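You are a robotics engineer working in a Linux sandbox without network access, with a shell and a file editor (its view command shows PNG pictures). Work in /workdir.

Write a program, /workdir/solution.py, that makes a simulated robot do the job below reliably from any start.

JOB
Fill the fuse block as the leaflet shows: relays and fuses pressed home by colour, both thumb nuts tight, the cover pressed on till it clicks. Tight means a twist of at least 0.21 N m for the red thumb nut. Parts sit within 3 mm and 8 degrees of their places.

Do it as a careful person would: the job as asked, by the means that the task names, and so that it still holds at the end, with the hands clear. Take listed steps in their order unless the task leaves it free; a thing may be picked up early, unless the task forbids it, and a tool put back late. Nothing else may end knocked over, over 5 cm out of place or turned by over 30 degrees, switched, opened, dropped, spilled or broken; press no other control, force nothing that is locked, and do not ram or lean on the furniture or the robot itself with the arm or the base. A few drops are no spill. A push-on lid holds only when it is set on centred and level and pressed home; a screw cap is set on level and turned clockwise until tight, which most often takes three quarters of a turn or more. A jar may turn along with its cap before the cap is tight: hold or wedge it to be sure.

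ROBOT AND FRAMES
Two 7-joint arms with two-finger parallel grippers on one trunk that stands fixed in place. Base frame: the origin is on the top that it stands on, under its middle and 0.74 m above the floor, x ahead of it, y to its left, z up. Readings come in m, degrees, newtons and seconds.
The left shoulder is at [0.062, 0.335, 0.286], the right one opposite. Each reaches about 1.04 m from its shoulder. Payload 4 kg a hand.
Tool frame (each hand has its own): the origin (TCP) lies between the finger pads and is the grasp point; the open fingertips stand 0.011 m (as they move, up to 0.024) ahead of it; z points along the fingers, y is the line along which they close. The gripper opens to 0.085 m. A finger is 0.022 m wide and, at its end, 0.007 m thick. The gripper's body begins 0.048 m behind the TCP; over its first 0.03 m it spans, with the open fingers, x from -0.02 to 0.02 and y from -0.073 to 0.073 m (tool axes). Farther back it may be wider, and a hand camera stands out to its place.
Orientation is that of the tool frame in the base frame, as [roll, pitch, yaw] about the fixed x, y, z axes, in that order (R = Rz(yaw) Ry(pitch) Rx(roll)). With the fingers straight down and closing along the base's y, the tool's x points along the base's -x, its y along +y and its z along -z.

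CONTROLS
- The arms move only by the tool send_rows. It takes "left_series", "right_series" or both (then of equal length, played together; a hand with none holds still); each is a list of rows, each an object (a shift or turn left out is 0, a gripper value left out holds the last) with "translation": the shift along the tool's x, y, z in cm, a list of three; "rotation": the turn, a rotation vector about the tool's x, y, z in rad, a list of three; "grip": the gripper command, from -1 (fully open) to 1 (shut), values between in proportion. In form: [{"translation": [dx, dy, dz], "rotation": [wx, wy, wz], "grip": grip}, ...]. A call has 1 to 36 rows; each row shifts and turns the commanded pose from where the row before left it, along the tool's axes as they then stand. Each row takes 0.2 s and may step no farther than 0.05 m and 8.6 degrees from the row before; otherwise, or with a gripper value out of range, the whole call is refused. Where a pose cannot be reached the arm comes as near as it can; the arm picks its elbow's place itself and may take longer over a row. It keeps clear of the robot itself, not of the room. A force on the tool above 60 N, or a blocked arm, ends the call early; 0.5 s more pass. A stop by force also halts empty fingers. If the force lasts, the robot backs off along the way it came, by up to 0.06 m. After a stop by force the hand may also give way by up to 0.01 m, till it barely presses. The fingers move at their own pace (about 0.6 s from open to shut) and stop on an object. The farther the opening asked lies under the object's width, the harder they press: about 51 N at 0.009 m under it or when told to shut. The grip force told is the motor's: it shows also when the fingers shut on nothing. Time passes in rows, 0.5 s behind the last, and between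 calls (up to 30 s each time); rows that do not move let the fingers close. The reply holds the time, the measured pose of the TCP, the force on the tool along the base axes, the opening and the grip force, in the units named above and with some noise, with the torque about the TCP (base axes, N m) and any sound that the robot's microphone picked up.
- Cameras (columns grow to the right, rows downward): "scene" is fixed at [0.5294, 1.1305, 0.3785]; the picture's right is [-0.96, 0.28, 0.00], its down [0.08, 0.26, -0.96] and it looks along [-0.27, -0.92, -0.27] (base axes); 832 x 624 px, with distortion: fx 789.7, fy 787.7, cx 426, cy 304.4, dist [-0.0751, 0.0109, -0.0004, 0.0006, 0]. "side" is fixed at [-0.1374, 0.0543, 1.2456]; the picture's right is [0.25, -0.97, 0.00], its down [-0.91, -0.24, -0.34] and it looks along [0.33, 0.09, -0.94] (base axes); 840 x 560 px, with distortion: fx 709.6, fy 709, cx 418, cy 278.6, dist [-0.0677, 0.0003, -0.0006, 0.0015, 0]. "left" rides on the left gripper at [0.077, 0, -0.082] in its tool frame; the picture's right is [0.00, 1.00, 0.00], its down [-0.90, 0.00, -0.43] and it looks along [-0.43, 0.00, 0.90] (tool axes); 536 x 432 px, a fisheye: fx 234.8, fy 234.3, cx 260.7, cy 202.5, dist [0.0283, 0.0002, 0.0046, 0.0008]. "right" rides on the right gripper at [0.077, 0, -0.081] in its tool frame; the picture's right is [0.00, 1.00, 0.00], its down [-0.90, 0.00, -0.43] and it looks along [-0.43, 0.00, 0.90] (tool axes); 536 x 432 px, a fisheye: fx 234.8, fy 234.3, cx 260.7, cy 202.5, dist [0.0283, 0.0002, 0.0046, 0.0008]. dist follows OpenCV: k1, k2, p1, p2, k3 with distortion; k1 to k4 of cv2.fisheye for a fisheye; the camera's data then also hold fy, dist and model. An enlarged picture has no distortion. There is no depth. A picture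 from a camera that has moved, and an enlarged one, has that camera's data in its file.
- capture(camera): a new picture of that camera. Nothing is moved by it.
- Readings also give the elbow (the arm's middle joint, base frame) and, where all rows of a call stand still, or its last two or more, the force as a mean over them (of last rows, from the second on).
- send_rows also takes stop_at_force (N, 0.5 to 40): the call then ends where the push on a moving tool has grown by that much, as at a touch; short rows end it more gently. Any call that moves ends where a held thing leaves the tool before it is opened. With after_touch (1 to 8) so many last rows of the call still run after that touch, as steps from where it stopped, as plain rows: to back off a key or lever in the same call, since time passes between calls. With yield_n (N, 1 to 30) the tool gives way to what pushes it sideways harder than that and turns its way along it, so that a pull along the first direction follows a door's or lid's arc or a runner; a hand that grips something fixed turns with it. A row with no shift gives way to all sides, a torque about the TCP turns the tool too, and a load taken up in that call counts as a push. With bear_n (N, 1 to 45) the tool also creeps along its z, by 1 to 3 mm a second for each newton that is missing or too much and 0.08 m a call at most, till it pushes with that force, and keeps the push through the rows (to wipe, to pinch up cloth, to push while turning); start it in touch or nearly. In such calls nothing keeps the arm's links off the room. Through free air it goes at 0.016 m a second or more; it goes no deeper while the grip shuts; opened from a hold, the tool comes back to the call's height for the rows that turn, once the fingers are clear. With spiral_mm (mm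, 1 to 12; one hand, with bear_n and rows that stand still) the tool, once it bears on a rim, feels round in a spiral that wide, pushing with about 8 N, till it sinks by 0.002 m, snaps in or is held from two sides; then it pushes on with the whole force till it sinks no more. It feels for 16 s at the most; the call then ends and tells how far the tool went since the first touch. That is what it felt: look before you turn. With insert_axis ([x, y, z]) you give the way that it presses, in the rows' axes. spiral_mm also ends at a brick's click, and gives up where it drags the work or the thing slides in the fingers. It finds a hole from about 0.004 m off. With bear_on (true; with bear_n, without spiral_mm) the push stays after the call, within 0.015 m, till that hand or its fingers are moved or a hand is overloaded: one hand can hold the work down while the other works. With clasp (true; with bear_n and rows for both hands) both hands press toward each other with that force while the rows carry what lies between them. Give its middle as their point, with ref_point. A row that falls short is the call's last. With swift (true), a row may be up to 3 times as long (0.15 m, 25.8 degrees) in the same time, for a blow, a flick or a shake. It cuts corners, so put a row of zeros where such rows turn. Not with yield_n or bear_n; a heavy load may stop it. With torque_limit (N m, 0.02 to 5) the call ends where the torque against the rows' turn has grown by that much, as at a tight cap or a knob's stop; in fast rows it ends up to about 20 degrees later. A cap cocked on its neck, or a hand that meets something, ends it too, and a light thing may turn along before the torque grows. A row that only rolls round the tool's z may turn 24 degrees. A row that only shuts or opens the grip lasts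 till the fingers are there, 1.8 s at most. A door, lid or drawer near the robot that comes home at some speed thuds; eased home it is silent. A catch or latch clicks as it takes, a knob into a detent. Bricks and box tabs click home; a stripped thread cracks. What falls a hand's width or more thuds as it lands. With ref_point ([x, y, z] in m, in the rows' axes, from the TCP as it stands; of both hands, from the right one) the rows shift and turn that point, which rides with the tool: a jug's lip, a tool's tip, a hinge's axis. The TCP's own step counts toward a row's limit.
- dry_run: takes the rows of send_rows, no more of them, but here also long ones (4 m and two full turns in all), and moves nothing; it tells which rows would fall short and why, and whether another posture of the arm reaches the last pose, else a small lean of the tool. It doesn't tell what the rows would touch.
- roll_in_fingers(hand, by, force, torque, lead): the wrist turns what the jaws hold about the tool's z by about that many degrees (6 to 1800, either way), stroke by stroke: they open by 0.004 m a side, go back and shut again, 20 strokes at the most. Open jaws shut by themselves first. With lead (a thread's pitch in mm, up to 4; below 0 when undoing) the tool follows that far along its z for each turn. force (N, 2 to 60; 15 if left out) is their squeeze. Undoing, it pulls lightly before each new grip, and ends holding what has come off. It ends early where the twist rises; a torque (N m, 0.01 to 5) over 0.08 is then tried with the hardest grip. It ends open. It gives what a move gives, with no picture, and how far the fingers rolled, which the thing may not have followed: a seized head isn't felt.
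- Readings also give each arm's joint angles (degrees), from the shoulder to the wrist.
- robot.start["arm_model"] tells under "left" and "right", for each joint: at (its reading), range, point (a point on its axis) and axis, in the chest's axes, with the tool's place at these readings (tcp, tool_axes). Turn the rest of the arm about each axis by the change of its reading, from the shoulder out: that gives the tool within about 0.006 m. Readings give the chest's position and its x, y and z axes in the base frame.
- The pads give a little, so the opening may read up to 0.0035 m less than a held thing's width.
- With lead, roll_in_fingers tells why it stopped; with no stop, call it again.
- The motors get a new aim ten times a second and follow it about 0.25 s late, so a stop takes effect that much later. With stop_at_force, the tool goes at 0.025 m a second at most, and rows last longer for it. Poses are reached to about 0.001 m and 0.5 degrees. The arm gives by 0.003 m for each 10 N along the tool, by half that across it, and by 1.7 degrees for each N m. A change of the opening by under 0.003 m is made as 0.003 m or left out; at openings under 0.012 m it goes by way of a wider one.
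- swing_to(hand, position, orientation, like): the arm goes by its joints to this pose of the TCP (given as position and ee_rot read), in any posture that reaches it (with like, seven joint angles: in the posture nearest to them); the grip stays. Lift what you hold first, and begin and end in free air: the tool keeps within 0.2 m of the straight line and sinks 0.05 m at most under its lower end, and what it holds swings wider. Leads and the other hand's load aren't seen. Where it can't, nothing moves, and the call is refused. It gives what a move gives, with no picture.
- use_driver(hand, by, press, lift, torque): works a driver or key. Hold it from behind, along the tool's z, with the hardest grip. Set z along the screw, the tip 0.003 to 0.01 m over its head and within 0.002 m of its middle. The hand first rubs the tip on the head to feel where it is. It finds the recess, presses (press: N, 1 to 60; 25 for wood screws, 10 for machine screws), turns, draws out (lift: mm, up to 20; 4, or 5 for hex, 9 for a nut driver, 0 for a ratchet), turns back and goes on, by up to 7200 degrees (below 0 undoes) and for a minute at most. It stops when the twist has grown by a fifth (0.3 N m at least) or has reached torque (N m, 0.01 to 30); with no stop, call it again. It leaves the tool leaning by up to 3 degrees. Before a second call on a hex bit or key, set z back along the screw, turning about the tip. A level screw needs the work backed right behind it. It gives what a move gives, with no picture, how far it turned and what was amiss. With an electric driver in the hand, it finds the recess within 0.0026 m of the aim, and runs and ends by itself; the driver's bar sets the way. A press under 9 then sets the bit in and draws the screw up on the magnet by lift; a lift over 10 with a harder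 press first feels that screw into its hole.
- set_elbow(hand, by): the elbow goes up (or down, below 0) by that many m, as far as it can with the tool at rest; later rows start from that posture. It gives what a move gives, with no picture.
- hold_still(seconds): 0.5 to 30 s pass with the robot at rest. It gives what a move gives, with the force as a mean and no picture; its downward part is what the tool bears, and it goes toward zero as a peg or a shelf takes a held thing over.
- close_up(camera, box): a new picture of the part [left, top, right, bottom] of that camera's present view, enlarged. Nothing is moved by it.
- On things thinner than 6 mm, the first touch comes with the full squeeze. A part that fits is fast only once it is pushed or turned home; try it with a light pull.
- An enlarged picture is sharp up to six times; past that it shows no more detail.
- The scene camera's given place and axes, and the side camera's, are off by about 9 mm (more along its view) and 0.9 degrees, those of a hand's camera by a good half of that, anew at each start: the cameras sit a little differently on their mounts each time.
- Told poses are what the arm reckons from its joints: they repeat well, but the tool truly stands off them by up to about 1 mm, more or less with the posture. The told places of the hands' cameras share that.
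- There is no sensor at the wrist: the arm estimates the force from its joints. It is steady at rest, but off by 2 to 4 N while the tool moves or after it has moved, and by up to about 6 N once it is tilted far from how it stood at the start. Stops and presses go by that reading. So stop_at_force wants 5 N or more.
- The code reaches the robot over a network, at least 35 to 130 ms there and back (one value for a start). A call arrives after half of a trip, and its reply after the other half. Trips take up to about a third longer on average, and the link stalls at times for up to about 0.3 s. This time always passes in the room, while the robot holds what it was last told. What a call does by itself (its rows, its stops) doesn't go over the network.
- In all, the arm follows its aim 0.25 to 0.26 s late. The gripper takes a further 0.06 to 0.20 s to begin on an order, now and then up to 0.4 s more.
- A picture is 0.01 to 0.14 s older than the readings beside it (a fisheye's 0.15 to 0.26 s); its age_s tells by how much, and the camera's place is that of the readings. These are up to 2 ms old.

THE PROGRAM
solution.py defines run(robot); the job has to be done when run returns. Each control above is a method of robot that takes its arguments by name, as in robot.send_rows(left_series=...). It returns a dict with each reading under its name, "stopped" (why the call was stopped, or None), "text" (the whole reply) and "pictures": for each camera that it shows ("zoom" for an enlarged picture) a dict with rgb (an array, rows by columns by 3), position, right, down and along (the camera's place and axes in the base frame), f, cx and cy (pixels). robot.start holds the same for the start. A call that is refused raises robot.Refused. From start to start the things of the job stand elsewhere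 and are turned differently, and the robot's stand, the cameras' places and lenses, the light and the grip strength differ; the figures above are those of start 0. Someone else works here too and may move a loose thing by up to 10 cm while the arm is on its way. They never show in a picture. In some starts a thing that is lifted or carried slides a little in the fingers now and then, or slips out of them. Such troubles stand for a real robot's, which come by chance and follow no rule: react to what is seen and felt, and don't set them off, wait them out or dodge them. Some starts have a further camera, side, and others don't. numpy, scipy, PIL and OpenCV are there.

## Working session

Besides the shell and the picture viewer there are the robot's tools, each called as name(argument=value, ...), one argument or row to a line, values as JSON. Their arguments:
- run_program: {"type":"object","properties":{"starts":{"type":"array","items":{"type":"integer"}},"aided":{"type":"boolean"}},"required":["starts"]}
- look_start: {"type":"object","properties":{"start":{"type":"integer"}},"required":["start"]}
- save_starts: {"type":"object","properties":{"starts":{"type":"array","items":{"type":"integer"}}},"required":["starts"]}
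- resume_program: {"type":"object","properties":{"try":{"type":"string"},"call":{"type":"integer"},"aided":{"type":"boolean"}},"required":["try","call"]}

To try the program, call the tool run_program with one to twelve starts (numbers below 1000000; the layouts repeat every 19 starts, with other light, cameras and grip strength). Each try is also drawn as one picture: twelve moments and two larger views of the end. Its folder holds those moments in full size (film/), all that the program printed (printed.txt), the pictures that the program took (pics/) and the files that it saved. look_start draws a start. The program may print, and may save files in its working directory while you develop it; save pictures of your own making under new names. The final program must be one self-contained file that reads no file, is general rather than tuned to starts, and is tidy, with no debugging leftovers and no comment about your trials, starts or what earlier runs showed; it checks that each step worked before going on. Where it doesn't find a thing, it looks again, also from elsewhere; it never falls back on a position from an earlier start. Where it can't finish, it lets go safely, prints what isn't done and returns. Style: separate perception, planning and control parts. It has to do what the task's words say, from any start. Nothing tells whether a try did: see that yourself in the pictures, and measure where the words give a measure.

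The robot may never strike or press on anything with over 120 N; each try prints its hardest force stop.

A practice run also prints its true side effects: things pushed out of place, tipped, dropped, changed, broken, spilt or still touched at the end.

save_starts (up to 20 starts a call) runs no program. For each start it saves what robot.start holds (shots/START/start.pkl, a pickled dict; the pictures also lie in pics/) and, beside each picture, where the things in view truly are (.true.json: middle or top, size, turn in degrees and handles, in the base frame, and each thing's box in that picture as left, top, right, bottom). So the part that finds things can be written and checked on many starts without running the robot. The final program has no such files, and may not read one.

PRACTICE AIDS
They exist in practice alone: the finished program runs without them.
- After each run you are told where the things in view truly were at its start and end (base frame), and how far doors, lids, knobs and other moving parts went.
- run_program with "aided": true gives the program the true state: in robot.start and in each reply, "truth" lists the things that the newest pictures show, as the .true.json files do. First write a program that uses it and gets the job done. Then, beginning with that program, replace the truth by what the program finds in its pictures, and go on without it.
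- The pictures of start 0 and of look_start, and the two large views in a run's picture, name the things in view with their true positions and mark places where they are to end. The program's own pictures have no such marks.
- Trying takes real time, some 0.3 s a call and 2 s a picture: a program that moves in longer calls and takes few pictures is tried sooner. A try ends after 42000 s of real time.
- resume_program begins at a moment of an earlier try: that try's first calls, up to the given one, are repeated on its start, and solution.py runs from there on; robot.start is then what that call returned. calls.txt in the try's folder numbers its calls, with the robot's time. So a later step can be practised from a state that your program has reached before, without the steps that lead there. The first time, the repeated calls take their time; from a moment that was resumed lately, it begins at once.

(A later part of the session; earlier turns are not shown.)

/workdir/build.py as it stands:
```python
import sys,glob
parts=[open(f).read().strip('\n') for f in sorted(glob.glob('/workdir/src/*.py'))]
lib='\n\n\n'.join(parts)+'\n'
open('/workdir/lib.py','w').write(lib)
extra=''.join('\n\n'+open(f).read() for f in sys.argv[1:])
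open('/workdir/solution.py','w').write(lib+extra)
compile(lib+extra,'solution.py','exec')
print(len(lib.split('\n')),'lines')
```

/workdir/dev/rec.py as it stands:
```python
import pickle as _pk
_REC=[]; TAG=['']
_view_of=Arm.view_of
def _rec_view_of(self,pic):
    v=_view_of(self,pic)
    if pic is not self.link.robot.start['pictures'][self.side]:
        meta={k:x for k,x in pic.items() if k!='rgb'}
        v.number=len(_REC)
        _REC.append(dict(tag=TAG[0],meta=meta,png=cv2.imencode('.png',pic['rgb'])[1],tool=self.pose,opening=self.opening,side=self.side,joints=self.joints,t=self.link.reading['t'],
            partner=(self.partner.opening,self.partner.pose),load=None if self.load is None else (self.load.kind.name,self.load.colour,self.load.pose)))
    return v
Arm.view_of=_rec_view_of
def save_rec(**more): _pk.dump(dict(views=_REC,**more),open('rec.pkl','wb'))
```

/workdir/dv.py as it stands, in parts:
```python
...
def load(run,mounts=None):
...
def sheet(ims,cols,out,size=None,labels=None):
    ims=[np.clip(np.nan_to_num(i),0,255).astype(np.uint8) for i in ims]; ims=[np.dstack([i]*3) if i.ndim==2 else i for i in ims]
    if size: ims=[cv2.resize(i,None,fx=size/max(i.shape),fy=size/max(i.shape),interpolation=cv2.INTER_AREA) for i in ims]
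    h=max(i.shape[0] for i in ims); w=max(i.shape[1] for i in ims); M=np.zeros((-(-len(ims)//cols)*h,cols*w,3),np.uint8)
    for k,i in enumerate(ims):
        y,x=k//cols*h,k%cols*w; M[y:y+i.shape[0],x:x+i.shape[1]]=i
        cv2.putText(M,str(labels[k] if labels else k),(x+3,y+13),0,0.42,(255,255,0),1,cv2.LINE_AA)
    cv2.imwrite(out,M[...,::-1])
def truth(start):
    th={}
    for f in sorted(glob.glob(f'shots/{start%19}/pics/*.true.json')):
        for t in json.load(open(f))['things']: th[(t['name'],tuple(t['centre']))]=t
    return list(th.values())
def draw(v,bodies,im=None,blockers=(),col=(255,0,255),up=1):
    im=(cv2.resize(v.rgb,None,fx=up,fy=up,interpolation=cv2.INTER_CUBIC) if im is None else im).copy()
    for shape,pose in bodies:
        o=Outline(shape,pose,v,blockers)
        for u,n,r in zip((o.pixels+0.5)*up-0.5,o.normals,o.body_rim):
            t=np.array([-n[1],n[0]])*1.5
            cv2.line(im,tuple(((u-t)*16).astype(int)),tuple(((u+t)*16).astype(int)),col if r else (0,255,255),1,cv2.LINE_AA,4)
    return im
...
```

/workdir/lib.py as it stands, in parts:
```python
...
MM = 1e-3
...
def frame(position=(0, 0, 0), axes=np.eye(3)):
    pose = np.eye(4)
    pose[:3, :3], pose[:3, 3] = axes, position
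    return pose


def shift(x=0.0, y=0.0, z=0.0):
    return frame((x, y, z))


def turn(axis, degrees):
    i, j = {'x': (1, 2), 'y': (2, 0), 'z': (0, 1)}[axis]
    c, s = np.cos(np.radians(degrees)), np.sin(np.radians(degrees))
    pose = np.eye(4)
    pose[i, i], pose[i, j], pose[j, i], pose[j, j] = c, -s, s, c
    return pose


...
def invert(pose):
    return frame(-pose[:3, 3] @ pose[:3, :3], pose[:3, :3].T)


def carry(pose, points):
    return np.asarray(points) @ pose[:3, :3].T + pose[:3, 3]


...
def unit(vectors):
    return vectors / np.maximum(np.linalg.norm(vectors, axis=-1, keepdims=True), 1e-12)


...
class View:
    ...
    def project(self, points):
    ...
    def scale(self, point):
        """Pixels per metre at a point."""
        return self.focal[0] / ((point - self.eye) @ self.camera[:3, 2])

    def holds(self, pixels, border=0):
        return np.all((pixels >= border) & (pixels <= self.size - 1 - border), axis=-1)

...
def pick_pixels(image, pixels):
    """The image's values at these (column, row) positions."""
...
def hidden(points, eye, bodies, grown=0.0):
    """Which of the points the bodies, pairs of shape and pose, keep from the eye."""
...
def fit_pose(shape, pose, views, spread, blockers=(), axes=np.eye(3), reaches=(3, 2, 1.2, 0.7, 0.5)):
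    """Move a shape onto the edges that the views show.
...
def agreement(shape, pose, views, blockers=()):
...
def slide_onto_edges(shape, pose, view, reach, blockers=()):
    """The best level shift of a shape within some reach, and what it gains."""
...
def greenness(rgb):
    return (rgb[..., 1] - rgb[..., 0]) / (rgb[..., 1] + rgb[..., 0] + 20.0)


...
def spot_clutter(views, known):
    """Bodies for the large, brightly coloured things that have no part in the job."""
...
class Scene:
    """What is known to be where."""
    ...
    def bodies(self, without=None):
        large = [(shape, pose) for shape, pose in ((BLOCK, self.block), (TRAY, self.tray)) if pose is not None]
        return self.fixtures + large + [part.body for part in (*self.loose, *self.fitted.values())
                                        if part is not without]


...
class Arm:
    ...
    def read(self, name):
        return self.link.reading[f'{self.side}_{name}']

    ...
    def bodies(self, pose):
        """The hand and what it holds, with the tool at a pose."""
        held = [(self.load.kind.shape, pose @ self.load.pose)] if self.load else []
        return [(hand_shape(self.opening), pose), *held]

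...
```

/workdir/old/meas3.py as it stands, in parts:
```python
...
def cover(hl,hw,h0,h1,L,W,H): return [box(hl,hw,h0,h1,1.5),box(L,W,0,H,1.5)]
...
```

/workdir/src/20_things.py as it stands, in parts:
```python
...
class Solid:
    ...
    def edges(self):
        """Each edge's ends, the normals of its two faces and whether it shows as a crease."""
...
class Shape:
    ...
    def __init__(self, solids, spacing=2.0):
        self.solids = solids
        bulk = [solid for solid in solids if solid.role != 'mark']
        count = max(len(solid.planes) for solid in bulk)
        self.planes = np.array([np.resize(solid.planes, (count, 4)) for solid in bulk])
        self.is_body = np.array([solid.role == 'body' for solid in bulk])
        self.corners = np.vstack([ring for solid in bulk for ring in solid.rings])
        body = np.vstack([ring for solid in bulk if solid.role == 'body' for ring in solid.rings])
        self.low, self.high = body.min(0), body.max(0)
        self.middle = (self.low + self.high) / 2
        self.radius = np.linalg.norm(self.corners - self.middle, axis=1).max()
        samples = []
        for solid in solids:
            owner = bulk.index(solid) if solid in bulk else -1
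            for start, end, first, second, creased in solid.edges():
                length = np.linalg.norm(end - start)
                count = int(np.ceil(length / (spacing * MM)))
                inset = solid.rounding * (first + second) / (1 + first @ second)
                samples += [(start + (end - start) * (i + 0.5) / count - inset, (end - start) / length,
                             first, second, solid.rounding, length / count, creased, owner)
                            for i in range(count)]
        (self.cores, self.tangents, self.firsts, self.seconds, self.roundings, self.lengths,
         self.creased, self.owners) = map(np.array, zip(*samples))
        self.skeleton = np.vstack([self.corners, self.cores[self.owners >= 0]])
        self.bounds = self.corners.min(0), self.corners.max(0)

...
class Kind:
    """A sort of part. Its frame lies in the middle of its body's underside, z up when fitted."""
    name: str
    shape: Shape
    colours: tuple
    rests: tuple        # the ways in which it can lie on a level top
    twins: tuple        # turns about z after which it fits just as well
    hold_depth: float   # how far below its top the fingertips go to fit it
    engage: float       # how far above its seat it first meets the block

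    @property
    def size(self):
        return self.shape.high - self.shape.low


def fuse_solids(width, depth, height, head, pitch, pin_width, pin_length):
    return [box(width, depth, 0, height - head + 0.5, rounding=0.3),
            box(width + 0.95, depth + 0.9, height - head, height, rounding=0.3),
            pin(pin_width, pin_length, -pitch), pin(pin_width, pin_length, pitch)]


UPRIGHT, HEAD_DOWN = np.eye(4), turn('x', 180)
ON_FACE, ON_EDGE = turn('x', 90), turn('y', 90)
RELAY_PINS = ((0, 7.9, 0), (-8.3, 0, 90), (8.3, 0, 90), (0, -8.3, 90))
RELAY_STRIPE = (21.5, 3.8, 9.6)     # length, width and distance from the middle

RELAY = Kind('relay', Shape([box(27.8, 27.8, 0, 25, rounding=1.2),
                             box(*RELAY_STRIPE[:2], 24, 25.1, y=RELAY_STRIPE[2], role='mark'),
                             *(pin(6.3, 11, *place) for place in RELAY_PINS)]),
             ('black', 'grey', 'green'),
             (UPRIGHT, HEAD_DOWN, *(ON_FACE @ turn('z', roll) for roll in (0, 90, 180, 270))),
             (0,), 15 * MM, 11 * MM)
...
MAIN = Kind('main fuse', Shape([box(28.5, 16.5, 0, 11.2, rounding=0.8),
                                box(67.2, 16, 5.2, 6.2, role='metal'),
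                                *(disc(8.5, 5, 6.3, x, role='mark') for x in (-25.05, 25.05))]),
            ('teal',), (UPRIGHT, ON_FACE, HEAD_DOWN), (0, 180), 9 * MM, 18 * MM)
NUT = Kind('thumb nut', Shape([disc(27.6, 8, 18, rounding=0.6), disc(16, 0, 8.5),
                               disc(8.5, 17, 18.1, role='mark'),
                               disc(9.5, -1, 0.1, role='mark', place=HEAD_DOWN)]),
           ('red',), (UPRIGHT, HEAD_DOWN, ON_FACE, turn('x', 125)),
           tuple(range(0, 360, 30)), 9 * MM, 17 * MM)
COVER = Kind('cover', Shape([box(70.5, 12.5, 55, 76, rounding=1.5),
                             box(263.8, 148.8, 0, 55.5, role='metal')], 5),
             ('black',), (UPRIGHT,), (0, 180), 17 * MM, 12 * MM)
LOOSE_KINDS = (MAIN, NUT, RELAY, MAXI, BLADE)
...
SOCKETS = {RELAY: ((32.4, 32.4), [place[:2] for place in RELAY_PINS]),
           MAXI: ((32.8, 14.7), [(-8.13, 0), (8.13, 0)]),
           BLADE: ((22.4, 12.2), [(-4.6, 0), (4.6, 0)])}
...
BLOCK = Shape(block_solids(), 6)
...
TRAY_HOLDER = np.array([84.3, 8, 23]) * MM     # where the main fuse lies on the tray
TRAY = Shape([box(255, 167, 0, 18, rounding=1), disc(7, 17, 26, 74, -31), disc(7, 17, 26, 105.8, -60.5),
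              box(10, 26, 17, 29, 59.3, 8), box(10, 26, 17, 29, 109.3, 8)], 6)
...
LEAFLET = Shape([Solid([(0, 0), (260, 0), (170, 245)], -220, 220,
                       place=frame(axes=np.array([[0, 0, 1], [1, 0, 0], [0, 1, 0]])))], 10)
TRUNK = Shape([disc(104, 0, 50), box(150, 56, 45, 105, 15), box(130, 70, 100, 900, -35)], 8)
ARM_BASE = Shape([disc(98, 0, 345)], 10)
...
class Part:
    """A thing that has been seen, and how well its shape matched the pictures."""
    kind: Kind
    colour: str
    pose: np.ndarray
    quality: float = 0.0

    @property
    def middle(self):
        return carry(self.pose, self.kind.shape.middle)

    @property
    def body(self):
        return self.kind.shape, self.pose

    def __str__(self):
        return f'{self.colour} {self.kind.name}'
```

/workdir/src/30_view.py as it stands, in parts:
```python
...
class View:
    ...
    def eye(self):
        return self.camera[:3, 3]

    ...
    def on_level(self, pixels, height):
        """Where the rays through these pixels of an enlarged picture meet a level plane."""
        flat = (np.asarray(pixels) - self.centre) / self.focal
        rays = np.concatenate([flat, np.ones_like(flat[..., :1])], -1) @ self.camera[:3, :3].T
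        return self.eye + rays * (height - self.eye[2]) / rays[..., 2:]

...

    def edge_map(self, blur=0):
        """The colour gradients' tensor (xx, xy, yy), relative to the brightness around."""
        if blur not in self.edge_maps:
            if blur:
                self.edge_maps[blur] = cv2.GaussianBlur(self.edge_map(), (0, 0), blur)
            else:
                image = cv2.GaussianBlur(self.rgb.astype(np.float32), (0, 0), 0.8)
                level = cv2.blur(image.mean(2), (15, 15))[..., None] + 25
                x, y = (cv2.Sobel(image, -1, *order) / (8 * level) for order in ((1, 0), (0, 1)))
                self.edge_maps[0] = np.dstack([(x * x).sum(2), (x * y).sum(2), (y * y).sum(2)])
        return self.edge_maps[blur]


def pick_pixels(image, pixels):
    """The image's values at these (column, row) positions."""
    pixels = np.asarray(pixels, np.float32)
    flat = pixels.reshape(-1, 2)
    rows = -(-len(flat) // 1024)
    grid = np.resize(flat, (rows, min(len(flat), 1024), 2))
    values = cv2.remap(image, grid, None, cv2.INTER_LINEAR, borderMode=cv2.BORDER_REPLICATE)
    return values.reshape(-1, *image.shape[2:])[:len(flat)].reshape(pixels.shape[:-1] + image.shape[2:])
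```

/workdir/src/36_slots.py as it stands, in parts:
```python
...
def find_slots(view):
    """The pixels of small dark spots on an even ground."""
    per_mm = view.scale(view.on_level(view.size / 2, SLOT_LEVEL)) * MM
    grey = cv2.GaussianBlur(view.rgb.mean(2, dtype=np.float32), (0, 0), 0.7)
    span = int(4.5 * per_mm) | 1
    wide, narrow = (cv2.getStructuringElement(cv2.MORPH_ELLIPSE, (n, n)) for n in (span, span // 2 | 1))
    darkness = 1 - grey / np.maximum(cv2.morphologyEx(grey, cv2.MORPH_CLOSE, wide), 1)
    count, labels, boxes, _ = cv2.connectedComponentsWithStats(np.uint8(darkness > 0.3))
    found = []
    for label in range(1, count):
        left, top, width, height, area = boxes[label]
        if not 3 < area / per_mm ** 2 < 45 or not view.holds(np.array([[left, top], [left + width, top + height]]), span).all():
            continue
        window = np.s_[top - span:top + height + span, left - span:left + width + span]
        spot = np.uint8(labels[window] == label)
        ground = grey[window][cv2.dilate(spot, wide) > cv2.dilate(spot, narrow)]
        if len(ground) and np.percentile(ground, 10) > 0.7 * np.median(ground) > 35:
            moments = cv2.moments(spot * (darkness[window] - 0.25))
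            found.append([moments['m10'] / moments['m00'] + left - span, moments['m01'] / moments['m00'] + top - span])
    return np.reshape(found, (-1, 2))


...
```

View /workdir/v/a.png

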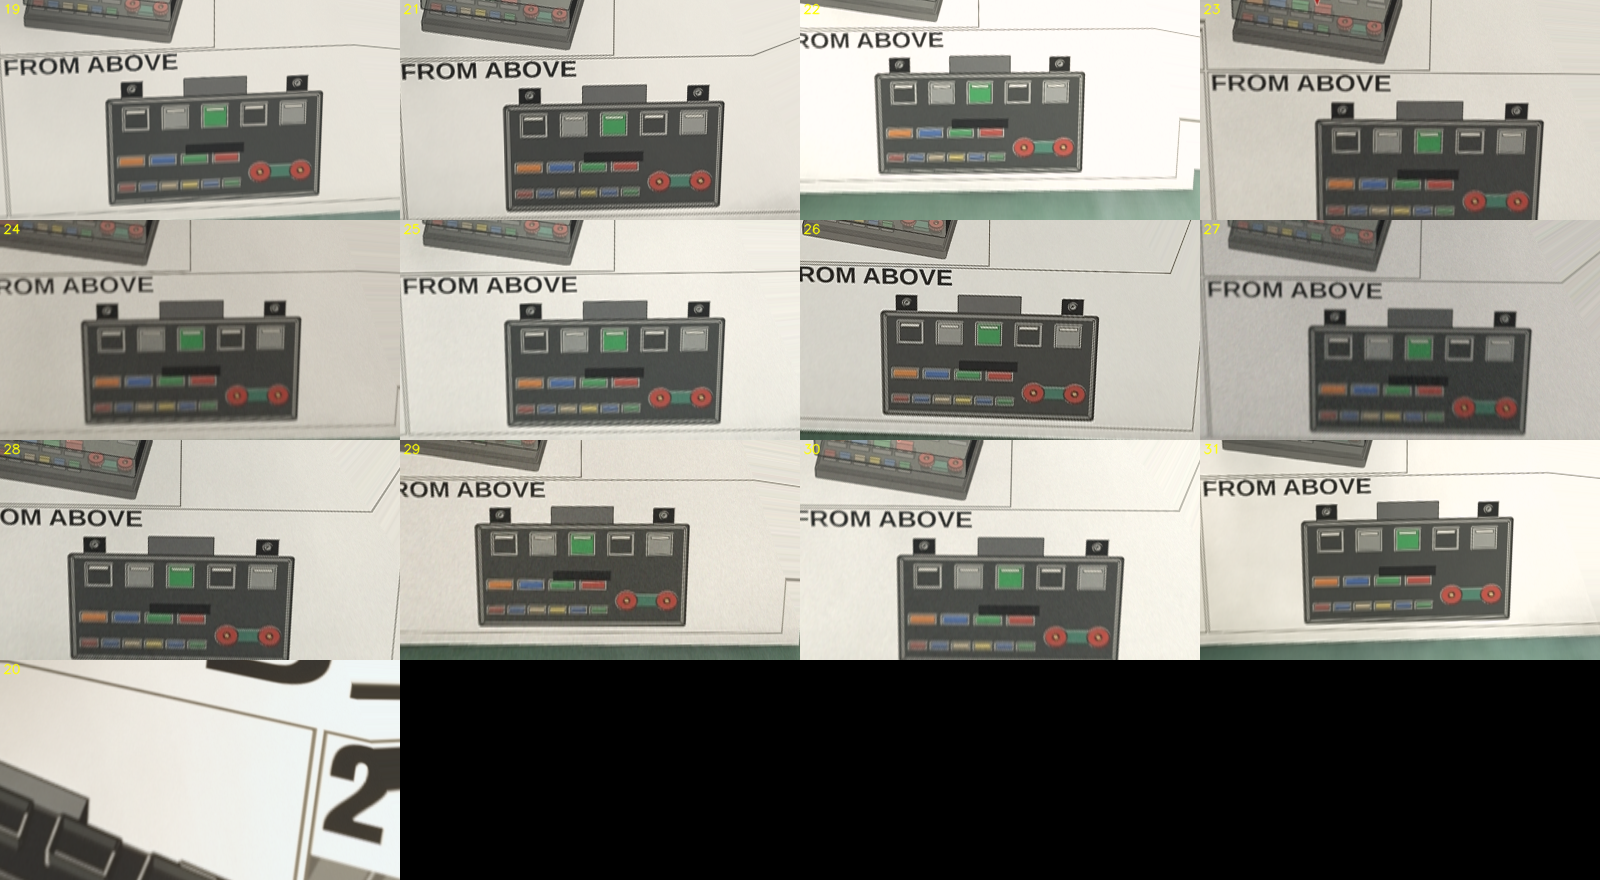

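```bash
cd /workdir && ./py - <<'E'
from dv import *
import collections
st=collections.defaultdict(list)
for run in sorted(glob.glob('runs/012*')):
    V,d=load(run[5:]); s=int(run[-2:])
    for v in V:
        if v.tag not in('tile','tray'): continue
        c=v.colours; g=greenness(c); b=(g>0.06)
        if b.mean()<0.1: continue
        bench=np.median(c[b],0); lev=bench.max()
        def add(n,px):
            h=cv2.cvtColor(np.float32(px)[None,None],cv2.COLOR_RGB2HSV)[0,0]; st[n].append([(h[0]+60)%360-60,h[1],h[2],h[2]/lev,greenness(px)])
        add('bench',bench)
        hs=cv2.cvtColor(cv2.GaussianBlur(c,(0,0),1.5),cv2.COLOR_RGB2HSV)
        add('bench sat99',c[b][np.argsort(hs[...,1][b])[int(b.sum()*.96)]])
        for t in truth(s)+[dict(name='tray',centre=carry(d['tray'],[-0.05,-0.03,0.018])),dict(name='deck',centre=carry(d['blocks']['left'],[0.08,-0.045,0.034]))]:
            p=np.array(t['centre'],float); n=t['name']; up=p[2]>0.0205 and abs(p[2]-0.017)>.002
            p[2]={'relay':0.043 if up else 0.028,'maxi':0.0396 if up else 0.008,'blade':0.030 if up else 0.004,'main':0.034}.get(next((k for k in('relay','maxi','blade','main') if k in n),''),p[2])
            pts=p+np.array([(x,y,0) for x in(-2,-1,0,1,2) for y in(-6,-4,-2,0,2,4,6)])*MM
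            u=v.project(pts)
            if v.holds(u,10).all() and not hidden(pts,v.eye,v.hands).any(): add(n.split()[0]+(' relay' if 'relay' in n else ''),np.median(pick_pixels(c,u),0))
for n,a in st.items():
    a=np.array(a); print('%-12s %3d'%(n,len(a)),*['%s %s'%(k,np.percentile(a[:,i],[2,50,98]).round(0 if i in(0,2) else 2)) for i,k in enumerate(['h','s','v','rel','g'])])
E
```

```text
bench        205 h [123. 137. 146.] s [0.15 0.2  0.23] v [108. 138. 183.] rel [1. 1. 1.] g [0.08 0.1  0.12]
bench sat99  205 h [109. 138. 161.] s [0.18 0.23 0.34] v [ 39. 127. 174.] rel [0.3  0.92 1.18] g [0.09 0.12 0.19]
main          34 h [147. 159. 173.] s [0.07 0.12 0.37] v [141. 199. 234.] rel [1.  1.4 1.7] g [0.04 0.06 0.21]
black relay   60 h [-12.  69. 256.] s [0.   0.02 0.05] v [ 54. 114. 178.] rel [0.4  0.83 1.15] g [-0.01 -0.    0.02]
green relay   27 h [128. 135. 140.] s [0.24 0.34 0.68] v [169. 197. 238.] rel [1.23 1.39 1.59] g [0.13 0.19 0.47]
grey relay    52 h [ 22. 198. 244.] s [0.   0.02 0.05] v [143. 182. 230.] rel [1.07 1.31 1.58] g [-0.    0.01  0.02]
orange        36 h [22. 26. 30.] s [0.5  0.69 0.78] v [172. 216. 244.] rel [1.37 1.57 1.79] g [-0.28 -0.22 -0.14]
blue          83 h [215. 222. 231.] s [0.21 0.54 0.73] v [175. 218. 255.] rel [1.27 1.54 1.81] g [0.02 0.14 0.28]
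green         70 h [114. 130. 140.] s [0.15 0.28 0.62] v [147. 190. 238.] rel [1.15 1.38 1.62] g [0.07 0.15 0.42]
red           64 h [-0.  3.  7.] s [0.23 0.42 0.71] v [173. 222. 254.] rel [1.27 1.56 1.92] g [-0.48 -0.23 -0.11]
tray          38 h [-26.  43.  50.] s [0.02 0.07 0.54] v [181. 237. 257.] rel [1.37 1.71 2.04] g [-0.06 -0.01 -0.  ]
beige         30 h [ 38.  39. 221.] s [0.16 0.28 0.35] v [118. 232. 257.] rel [0.87 1.59 1.75] g [-0.07 -0.05  0.04]
yellow        30 h [49. 51. 57.] s [0.44 0.7  0.78] v [191. 232. 254.] rel [1.47 1.72 2.04] g [-0.07 -0.06 -0.01]
deck          15 h [ 11. 193. 230.] s [0.01 0.03 0.08] v [52. 68. 91.] rel [0.38 0.51 0.76] g [-0.    0.01  0.02]
```

```bash
cd /workdir && ./py - <<'E'
from dv import *
import collections
rows=collections.defaultdict(list)
for run in sorted(glob.glob('runs/012*')):
    V,d=load(run[5:]); s=int(run[-2:]); T=[v for v in V if v.tag=='tile']
    for t in truth(s):
        p=np.array(t['centre'],float); n=t['name']
        v=min(T,key=lambda v:np.abs(v.project(p)-268).max())
        g=np.stack(np.meshgrid(np.linspace(-1,1,90),np.linspace(-1,1,90)),-1)*v.scale(p)*(0.024 if 'blade' not in n else 0.018)
        lying=p[2]<0.02
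        key=n if ('relay' in n and 'green' not in n) or 'green' in n or 'beige' in n or 'main' in n else 'other'
        if key=='other' and not ('yellow' in n or 'orange' in n): continue
        rows[key].append((not lying,len(rows[key]),pick_pixels(v.colours,v.project(p)+g)))
ims=[]
for k,r in rows.items():
    r=[x[2] for x in sorted(r,key=lambda x:x[:2])]; r=r if len(r)<=18 else [r[int(i*len(r)/18)] for i in range(18)]
    ims+=r+[np.zeros((90,90,3))]*(18-len(r))
sheet(ims,18,'v/a.png',labels=['']*len(ims))
E
```

```text
(no output)
```

View /workdir/v/a.png

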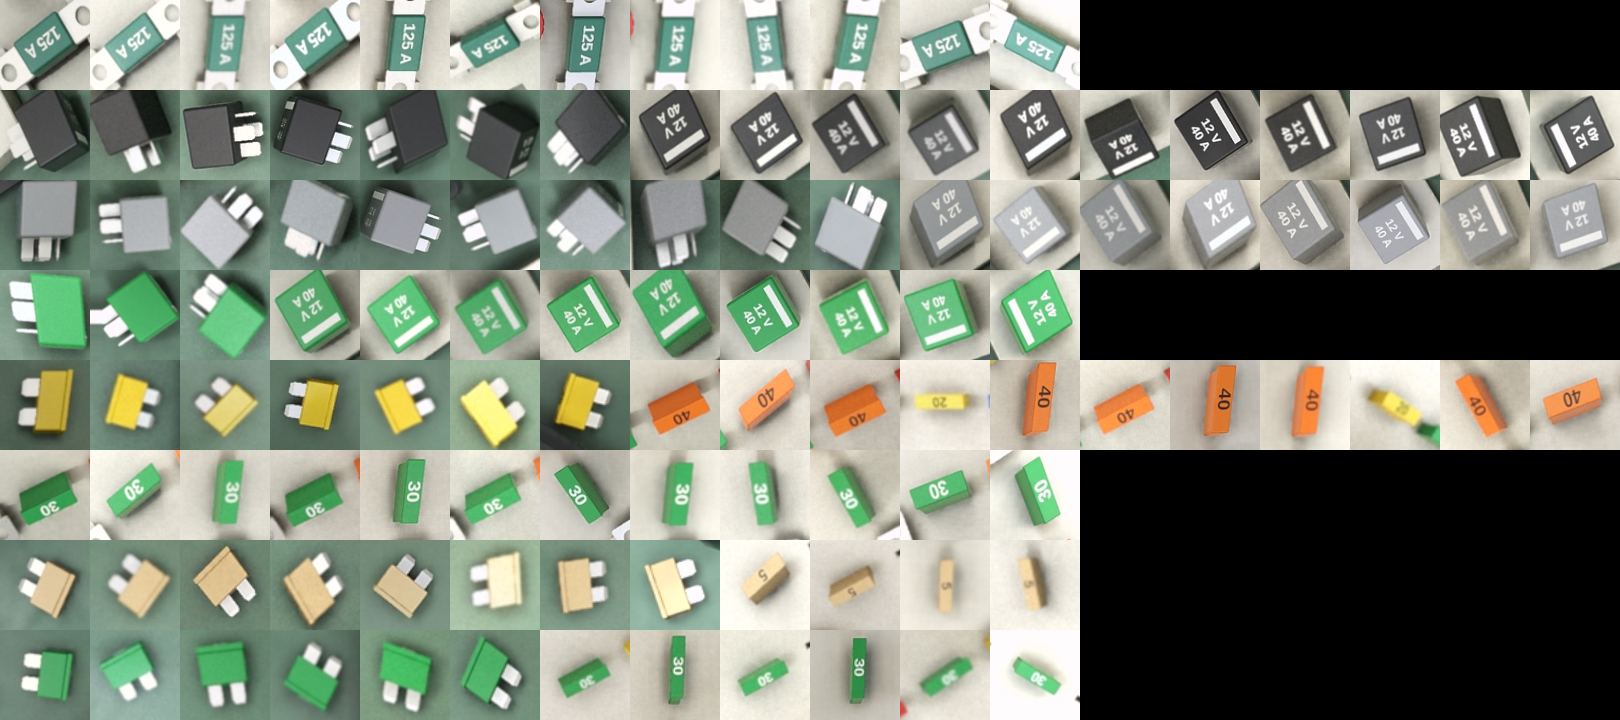

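```bash
cd /workdir && python - <<'E'
p='src/20_things.py'; s=open(p).read()
s=s.replace("""        self.low, self.high = body.min(0), body.max(0)
""","""        self.body_corners, self.low, self.high = body, body.min(0), body.max(0)
""")
s=s.replace("""    quality: float = 0.0
""","""    quality: float = 0.0
    views: list = field(default_factory=list)   # the newest ones that show it at this pose
""")
s=s.replace("""    @property
    def size(self):
        return self.shape.high - self.shape.low
""","""    @property
    def size(self):
        return self.shape.high - self.shape.low

    @functools.cached_property
    def attitudes(self):
        \"\"\"Its rests at all headings that look different, each standing on the level z = 0.\"\"\"
        found = {}
        for rest, heading in itertools.product(self.rests, range(0, 360, 15)):
            pose = turn('z', heading) @ rest
            corners = carry(pose, self.shape.body_corners if rest is UPRIGHT else self.shape.corners)
            pose = frame([*-carry(pose, self.shape.middle)[:2], -corners[:, 2].min()]) @ pose
            looks = frozenset(map(tuple, np.round(carry(pose, self.shape.corners) / MM, 1) + 0.0))
            found.setdefault(looks, pose)
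        return list(found.values())
""")
open(p,'w').write(s)
p='src/30_view.py'; s=open(p).read()
s=s.replace('''    def edge_map(self''','''    def cover(self, point_sets, grown=0):
        """A mask of the pixels inside the outline of any of the convex sets of points."""
        mask = np.zeros(self.rgb.shape[:2], np.uint8)
        for points in point_sets:
            ahead = points[(points - self.eye) @ self.camera[:3, 2] > 0.02]
            if len(ahead) > 2:
                cv2.fillConvexPoly(mask, cv2.convexHull(np.int32(self.project(ahead).round())), 1)
        if grown:
            mask = (cv2.dilate if grown > 0 else cv2.erode)(mask, round_kernel(abs(grown)))
        return mask > 0

    def edge_map(self''')
s=s.replace('''def pick_pixels''','''def round_kernel(radius):
    return cv2.getStructuringElement(cv2.MORPH_ELLIPSE, (2 * max(1, round(radius)) + 1,) * 2)


def solids_of(bodies):
    return [carry(pose, np.vstack(solid.rings)) for shape, pose in bodies for solid in shape.solids]


def pick_pixels''')
open(p,'w').write(s)
p='src/36_slots.py'; s=open(p).read()
s=s.replace("""    span = int(4.5 * per_mm) | 1
    wide, narrow = (cv2.getStructuringElement(cv2.MORPH_ELLIPSE, (n, n)) for n in (span, span // 2 | 1))
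""","""    wide, narrow = round_kernel(2.1 * per_mm), round_kernel(1.0 * per_mm)
    span = len(wide)
""")
open(p,'w').write(s)
E
cat > src/38_parts.py <<'E'
# ======================================================================================
# Perception: the small parts
# ======================================================================================

# For each colour: its range of hues and its least saturation.
HUES = {'red': (-15, 13, 0.3), 'orange': (13, 33, 0.4), 'beige': (33, 45, 0.18), 'yellow': (45, 66, 0.33),
        'green': (108, 149, 0.36), 'teal': (149, 180, 0.33), 'blue': (200, 245, 0.25)}
NEUTRAL = ('black', 'grey')


class Palette:
    """Where a close view shows each colour."""

    def __init__(self, view, per_mm):
        self.view, self.per_mm = view, per_mm
        self.image = cv2.GaussianBlur(view.colours, (0, 0), max(0.8, 0.35 * per_mm))
        hue, saturation, self.value = np.moveaxis(cv2.cvtColor(self.image, cv2.COLOR_RGB2HSV), -1, 0)
        self.masks = {name: ((hue - low) % 360 < high - low) & (saturation > least) & (self.value > 55)
                      for name, (low, high, least) in HUES.items()}
        for name, mask in self.masks.items():
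            solid = cv2.morphologyEx(np.uint8(mask), cv2.MORPH_OPEN, round_kernel(0.3 * per_mm))
            self.masks[name] = cv2.morphologyEx(solid, cv2.MORPH_CLOSE, round_kernel(1.5 * per_mm)) > 0
        self.masks.update(dict.fromkeys(NEUTRAL, saturation * self.value < 0.1 * self.value + 5))
        bench = self.value[greenness(self.image) > 0.06]
        self.bench_value = (np.median(bench) if len(bench) > 0.1 * self.value.size
                            else np.percentile(self.value, 75) / 1.7)

    def blob_centre(self, colour, taken):
        """The middle of the thickest spot of a colour, or None."""
        mask = np.uint8(self.masks[colour] & ~taken)
        depth = cv2.distanceTransform(mask, cv2.DIST_L2, 3)
        if depth.max() < 1.7 * self.per_mm:
            return None
        peak = np.unravel_index(depth.argmax(), depth.shape)
        labels = cv2.connectedComponents(np.uint8(depth > 0.8 * self.per_mm))[1]
        pixels, centre = np.argwhere(labels == labels[peak]), np.array(peak)
        for _ in range(3):
            centre = pixels[np.linalg.norm(pixels - centre, axis=1) < 19 * self.per_mm].mean(0)
        return centre[::-1], labels == labels[peak]

    def plain_faces(self, taken):
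        """The middles of colourless, even patches of about a relay's size."""
        plain = cv2.morphologyEx(self.image, cv2.MORPH_OPEN, round_kernel(2.6 * self.per_mm))
        plain = cv2.GaussianBlur(np.log(plain + 30), (0, 0), 0.5 * self.per_mm)
        steps = cv2.morphologyEx(plain, cv2.MORPH_GRADIENT, round_kernel(0.7 * self.per_mm)).max(2)
        depth = cv2.distanceTransform(np.uint8((steps < 0.07) & self.masks['grey'] & ~taken), cv2.DIST_L2, 5)
        peaks = (depth == cv2.dilate(depth, round_kernel(9 * self.per_mm))) & (np.abs(depth / self.per_mm - 12) < 5.5)
        return cv2.connectedComponentsWithStats(cv2.dilate(np.uint8(peaks), round_kernel(3 * self.per_mm)))[3][1:]

    def silhouette(self, part, grown):
        corners = [carry(part.pose, np.vstack(solid.rings)) for solid in part.kind.shape.solids if solid.role == 'body']
        return self.view.cover(corners, grown * self.per_mm)

    def fill(self, part, ignored):
        """The share of a part's outline that has its colour, less that of the ground around it."""
        inside = self.silhouette(part, -0.8) & ~ignored
        around = self.silhouette(part, 3) & ~self.silhouette(part, 1.2)
        mask = self.masks[part.colour] & ~ignored
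        spill = 0 if part.colour in NEUTRAL else mask[around].sum() / max(around.sum(), 1)
        return mask[inside].sum() / max(inside.sum(), 1) - spill

    def lightness(self, part):
        return np.percentile(self.value[self.silhouette(part, -0.8)], 35) / self.bench_value


def stripe_turned(part, view):
    """A relay's pose, turned about its axis so that its stripe is where the view shows it; or None."""
    length, width, offset = RELAY_STRIPE
    spots = np.array([(x, offset + y, 25) for x in np.linspace(-0.45, 0.45, 15) * length
                      for y in (-0.2 * width, 0.2 * width)]) * MM
    if unit(view.eye - part.middle) @ part.pose[:3, 2] < 0.35:
        return None
    poses = [part.pose @ turn('z', angle) for angle in (0, 90, 180, 270)]
    whiteness = [np.percentile(pick_pixels(view.rgb, view.project(carry(pose, spots))).min(1), 25) for pose in poses]
    second, first = np.argsort(whiteness)[-2:]
    return poses[first] if whiteness[first] > whiteness[second] + 12 else None


class PartFinder:
    """Finds the parts that one close view shows, apart from those that are known already."""
    RESTING = (4, 4, 0.7, 2.5, 2.5, 10)     # how far a guess may be off, in mm and degrees
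    PROPPED = (5, 5, 6, 20, 20, 15)

    def __init__(self, view, scene, known, kinds=LOOSE_KINDS):
        self.view, self.scene, self.kinds = view, scene, kinds
        self.palette = Palette(view, view.scale(view.on_level(view.size / 2, 0.02)) * MM)
        self.blockers = [(BLOCK, scene.block), (TRAY, scene.tray), *(part.body for part in known)]
        self.covers = [part for part in known if part.kind is COVER]
        small = [part.body for part in known if part.kind is not COVER]
        self.taken = view.cover(solids_of(small + view.hands), 1.2 * self.palette.per_mm)

    def search(self, thorough=False):
        found = []
        for colour in HUES:
            tried = np.zeros_like(self.taken)
            for _ in range(8):
                spot = self.palette.blob_centre(colour, self.taken | tried)
                if spot is None:
                    break
                part = self.explain(spot[0], colour, 0.5)
                if part:
                    found.append(part)
                else:
                    tried |= cv2.dilate(np.uint8(spot[1]), round_kernel(self.palette.per_mm)) > 0
        dull = [(TRUNK, UPRIGHT), *(part.body for part in self.covers)] + [(BLOCK, self.scene.block)] * (not thorough)
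        for pixel in self.palette.plain_faces(self.taken | self.view.cover(solids_of(dull))):
            part = None if self.taken[int(pixel[1]), int(pixel[0])] else self.explain(pixel, 'grey', 1.0)
            if part:
                part.colour = NEUTRAL[int(self.palette.lightness(part) > 0.8)]
                found.append(part)
        return found

    def ground(self, pixel, above):
        """The height of what a thing lies on, if a point that far above it is seen at the pixel."""
        tops = [(COVER.shape.solids[1], cover.pose) for cover in self.covers]
        for solid, pose in (*tops, (BLOCK.solids[0], self.scene.block), (TRAY.solids[0], self.scene.tray)):
            top = solid.rings[1]
            x, y, _ = carry(invert(pose), self.view.on_level(pixel, top[0, 2] + above))
            if top[0, 0] < x < top[2, 0] and top[0, 1] < y < top[2, 1]:
                return top[0, 2]
        return 0.0

    def guesses(self, pixel, colour, share):
        """Each way to lie of each kind of that colour, slid onto the picture's edges."""
        for kind in self.kinds:
            for attitude in kind.attitudes if colour in kind.colours else ():
                above = 2 * share * carry(attitude, kind.shape.middle)[2]
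                ground = self.ground(pixel, above)
                x, y, _ = self.view.on_level(pixel, ground + above)
                if kind is MAIN and np.hypot(*carry(self.scene.tray, TRAY_HOLDER)[:2] - [x, y]) < 12 * MM:
                    ground = TRAY_HOLDER[2]
                upright_on_pins = attitude[2, 2] > 0.9 and kind in SOCKETS
                if not upright_on_pins or ground == TRAY.high[2]:
                    sunk = self.blockers[1:2] * upright_on_pins
                    pose, gain = slide_onto_edges(kind.shape, shift(x, y, ground) @ attitude, self.view, 5 * MM, sunk)
                    yield gain, Part(kind, colour, pose)

    def explain(self, pixel, colour, share):
        """The part that best explains a spot which lies at that share of its height, or None."""
        guesses = [part for gain, part in sorted(self.guesses(pixel, colour, share), key=lambda g: -g[0]) if gain > 0]
        guesses = [part for part in guesses[:60] if self.palette.fill(part, self.taken) > 0.25]
        shortlist = [part for kind in self.kinds for part in [part for part in guesses if part.kind is kind][:4]]
        results = [self.judge(part, self.RESTING) for part in shortlist]
        if results and max(results, key=lambda r: r[0])[1].quality < 0.72:
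            results += [self.judge(part, self.PROPPED, 0.85) for part in shortlist]
        results = [(score, part) for score, part in results if score > 0]
        if not results:
            return None
        part = max(results, key=lambda r: r[0])[1]
        if part.kind is RELAY and part.pose[2, 2] > 0.7:
            part.pose = first_of(stripe_turned(part, self.view), part.pose)
        self.taken |= self.view.cover(solids_of([part.body]), 1.2 * self.palette.per_mm)
        self.blockers.append(part.body)
        return part

    def judge(self, guess, spread, trust=1.0):
        shape, views = guess.kind.shape, [self.view]
        pose = fit_pose(shape, guess.pose, views, spread, self.blockers, reaches=(2, 1.5, 1, 0.6))
        match = agreement(shape, pose, views, self.blockers)
        part = Part(guess.kind, guess.colour, pose, match.rim, views)
        fill = self.palette.fill(part, self.taken)
        whole = self.view.holds(self.view.project(carry(pose, shape.body_corners))).all()
        sound = whole and match.rim > 0.5 and match.in_sight > 0.5 and fill > 0.5
        return trust * match.gain * fill * sound, part


def first_of(*poses):
    return next(pose for pose in poses if pose is not None)
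E
python build.py dev/rec.py dev/t_data.py; cat > dev/det.py <<'E'
from dv import *
import sys,time,os
from multiprocessing import Pool
def scene_of(V,d):
    sc=Scene([(TRUNK,np.eye(4)),(ARM_BASE,shift(0.062,0.335)),(ARM_BASE,shift(0.062,-0.335)),(LEAFLET,d['leaf'])],block=d['blocks']['left'])
    tv=[v for v in V if v.tag=='tray']; sc.tray=fit_pose(TRAY,d['tray'],tv,(10,10,0.5,0.2,0.2,4),reaches=(10,6,3,2,1))
    cv=[v for v in V if v.tag=='cover']; c=fit_pose(COVER.shape,d['cover'],cv,(10,10,0.5,0.2,0.2,5),reaches=(10,6,3,2,1))
    sc.loose=[Part(COVER,'black',c,agreement(COVER.shape,c,cv).rim,cv)]
    sc.fixtures+=spot_clutter([v for v in V if v.tag=='wide'],sc.bodies())
    return sc
def job(run):
    cv2.setNumThreads(1)
    V,d=load(run); sc=scene_of(V,d); t0=time.time(); out=[]; ims=[]
    for v in V:
        if v.tag in('tray','tile'):
            for p in PartFinder(v,sc,sc.loose).search(): sc.loose.append(p)
    T=truth(int(run.split('start')[1])); used=set(); worst=0
    for p in sc.loose[1:]:
        c=carry(p.pose,(p.kind.shape.bounds[0]+p.kind.shape.bounds[1])/2)
        i=int(np.argmin([np.linalg.norm(c-t['centre']) for t in T])); e=np.linalg.norm(c-T[i]['centre'])/MM
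        ok=e<3 and (p.colour in T[i]['name'] or p.kind is MAIN) and p.kind.name.split()[0] in T[i]['name']
        if ok: used.add(i); worst=max(worst,e)
        tilt=np.degrees(np.arccos(p.pose[2,2]))
        if not ok or p.quality<0.7 or p.kind is NUT or min(tilt,abs(tilt-90))>6:
            v=p.views[0]; u=v.project(p.middle); up=200/(0.06*v.scale(p.middle)); im=draw(v,[p.body],up=up)
            ims.append((cv2.getRectSubPix(im,(200,200),tuple((u+.5)*up-.5)),f'{run[-2:]} {p.colour} {p.kind.name[:5]} q{p.quality:.2f} t{tilt:.0f}'+('' if ok or p.kind is NUT else f' BAD')))
    miss=[t for i,t in enumerate(T) if i not in used]
    for t in miss:
        v=min([v for v in V if v.tag=='tile'],key=lambda v:np.abs(v.project(np.array(t['centre']))-268).max()); u=v.project(np.array(t['centre']))
        ims.append((cv2.resize(cv2.getRectSubPix(v.rgb,(120,120),tuple(u)),(200,200)),f'{run[-2:]} MISS '+t['name'][:12]))
    for p in sc.loose: p.views=[]
    os.makedirs('scenes',exist_ok=True)
    pickle.dump(dict(block=sc.block,tray=sc.tray,leaf=d['leaf'],clutter=sc.fixtures[4:],parts=[(p.kind.name,p.colour,p.pose) for p in sc.loose]),open(f'scenes/{int(run.split("start")[1])%19}.pkl','wb'))
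    print(run[-2:],'n',len(sc.loose)-1,'miss',len(miss),'worst %.1f'%worst,'cover q %.2f'%sc.loose[0].quality,'%.0fs'%(time.time()-t0),flush=True)
    return ims
if __name__=='__main__':
    runs=sys.argv[1:] or [r[5:] for r in sorted(glob.glob('runs/01[23]*'))]
    with Pool(2) as P: R=sum(P.map(job,runs,1),[])
    if R: sheet([r[0] for r in R[:70]],10,'v/a.png',labels=[r[1] for r in R])
E
OMP_NUM_THREADS=1 ./py dev/det.py 012_start19 012_start21 012_start24 012_start27
```

```text
1374 linesmultiprocessing.pool.RemoteTraceback: 
"""
Traceback (most recent call last):
  File "/workdir/dev/det.py", line 16, in job
    for p in PartFinder(v,sc,sc.loose).search(): sc.loose.append(p)
             ~~~~~~~~~~~~~~~~~~~~~~~~~~~~~~~~^^
  File "/workdir/lib.py", line 905, in search
    part = self.explain(spot[0], colour, 0.5)
  File "/workdir/lib.py", line 945, in explain
    guesses = [part for gain, part in sorted(self.guesses(pixel, colour, share), key=lambda g: -g[0]) if gain > 0]
                                      ~~~~~~^^^^^^^^^^^^^^^^^^^^^^^^^^^^^^^^^^^^^^^^^^^^^^^^^^^^^^^^^
  File "/workdir/lib.py", line 939, in guesses
    sunk = self.blockers[1:2] * upright_on_pins
           ~~~~~~~~~~~~~~~~~~~^~~~~~~~~~~~~~~~~
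TypeError: can't multiply sequence by non-int of type 'numpy.bool'
"""

The above exception was the direct cause of the following exception:

Traceback (most recent call last):
  File "/workdir/dev/det.py", line 38, in <module>
    with Pool(2) as P: R=sum(P.map(job,runs,1),[])
                             ~~~~~^^^^^^^^^^^^
TypeError: can't multiply sequence by non-int of type 'numpy.bool'
```

View /workdir/v/a.png

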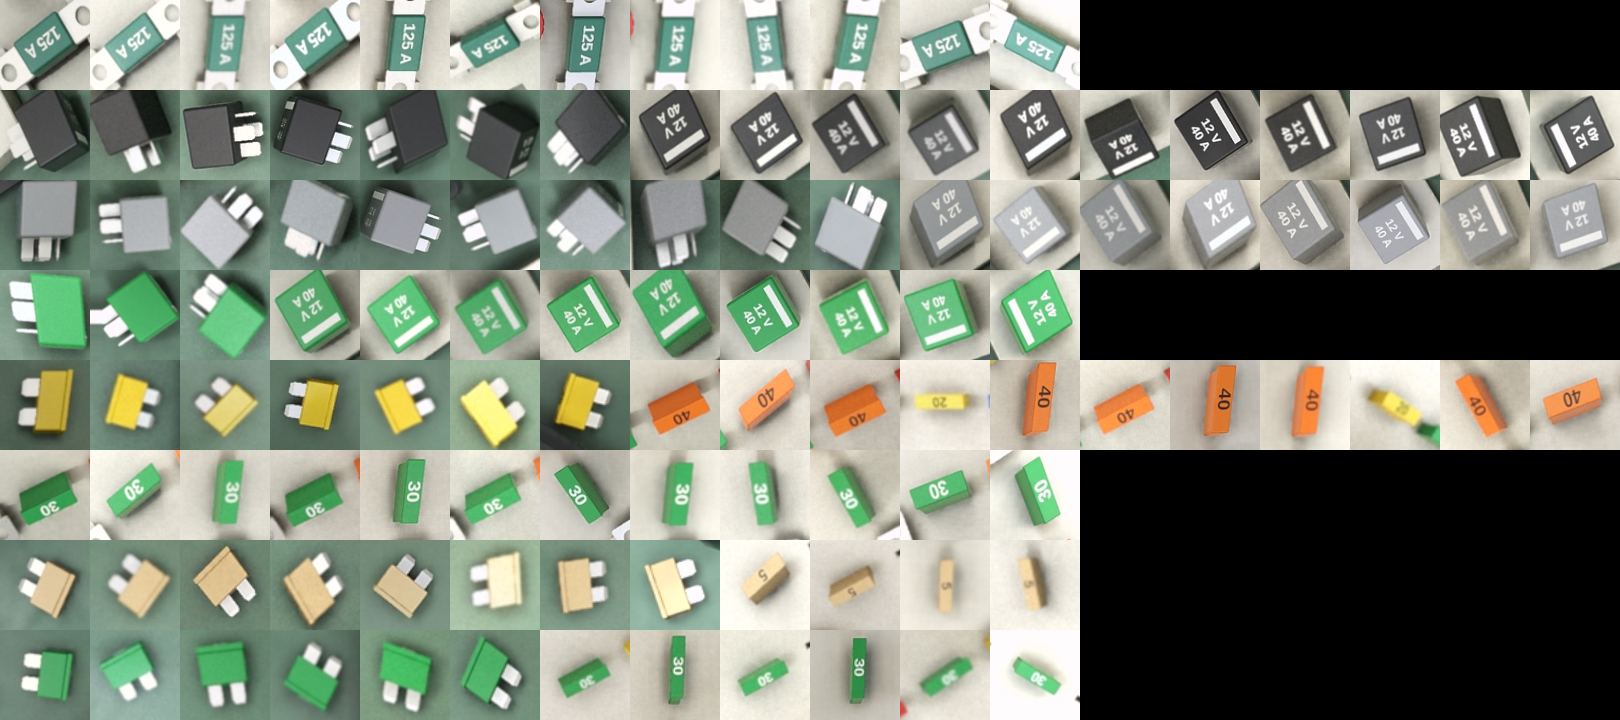

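```bash
cd /workdir && sed -i 's/sunk = self.blockers\[1:2\] \* upright_on_pins/sunk = [(TRAY, self.scene.tray)] if upright_on_pins else []/' src/38_parts.py && sed -i 's/PYTHONPATH=\$PYTHONPATH/OMP_NUM_THREADS=1 OPENBLAS_NUM_THREADS=1 PYTHONPATH=$PYTHONPATH/' py && python build.py dev/rec.py dev/t_data.py; ./py dev/det.py 012_start19 012_start21 012_start24 012_start27 2>&1 | tail -12
```

```text
1374 lines
19 n 40 miss 9 worst 1.3 cover q 0.67 47s
21 n 32 miss 11 worst 1.6 cover q 0.91 49s
24 n 35 miss 11 worst 2.3 cover q 0.64 58s
27 n 38 miss 6 worst 2.3 cover q 0.66 66s
```

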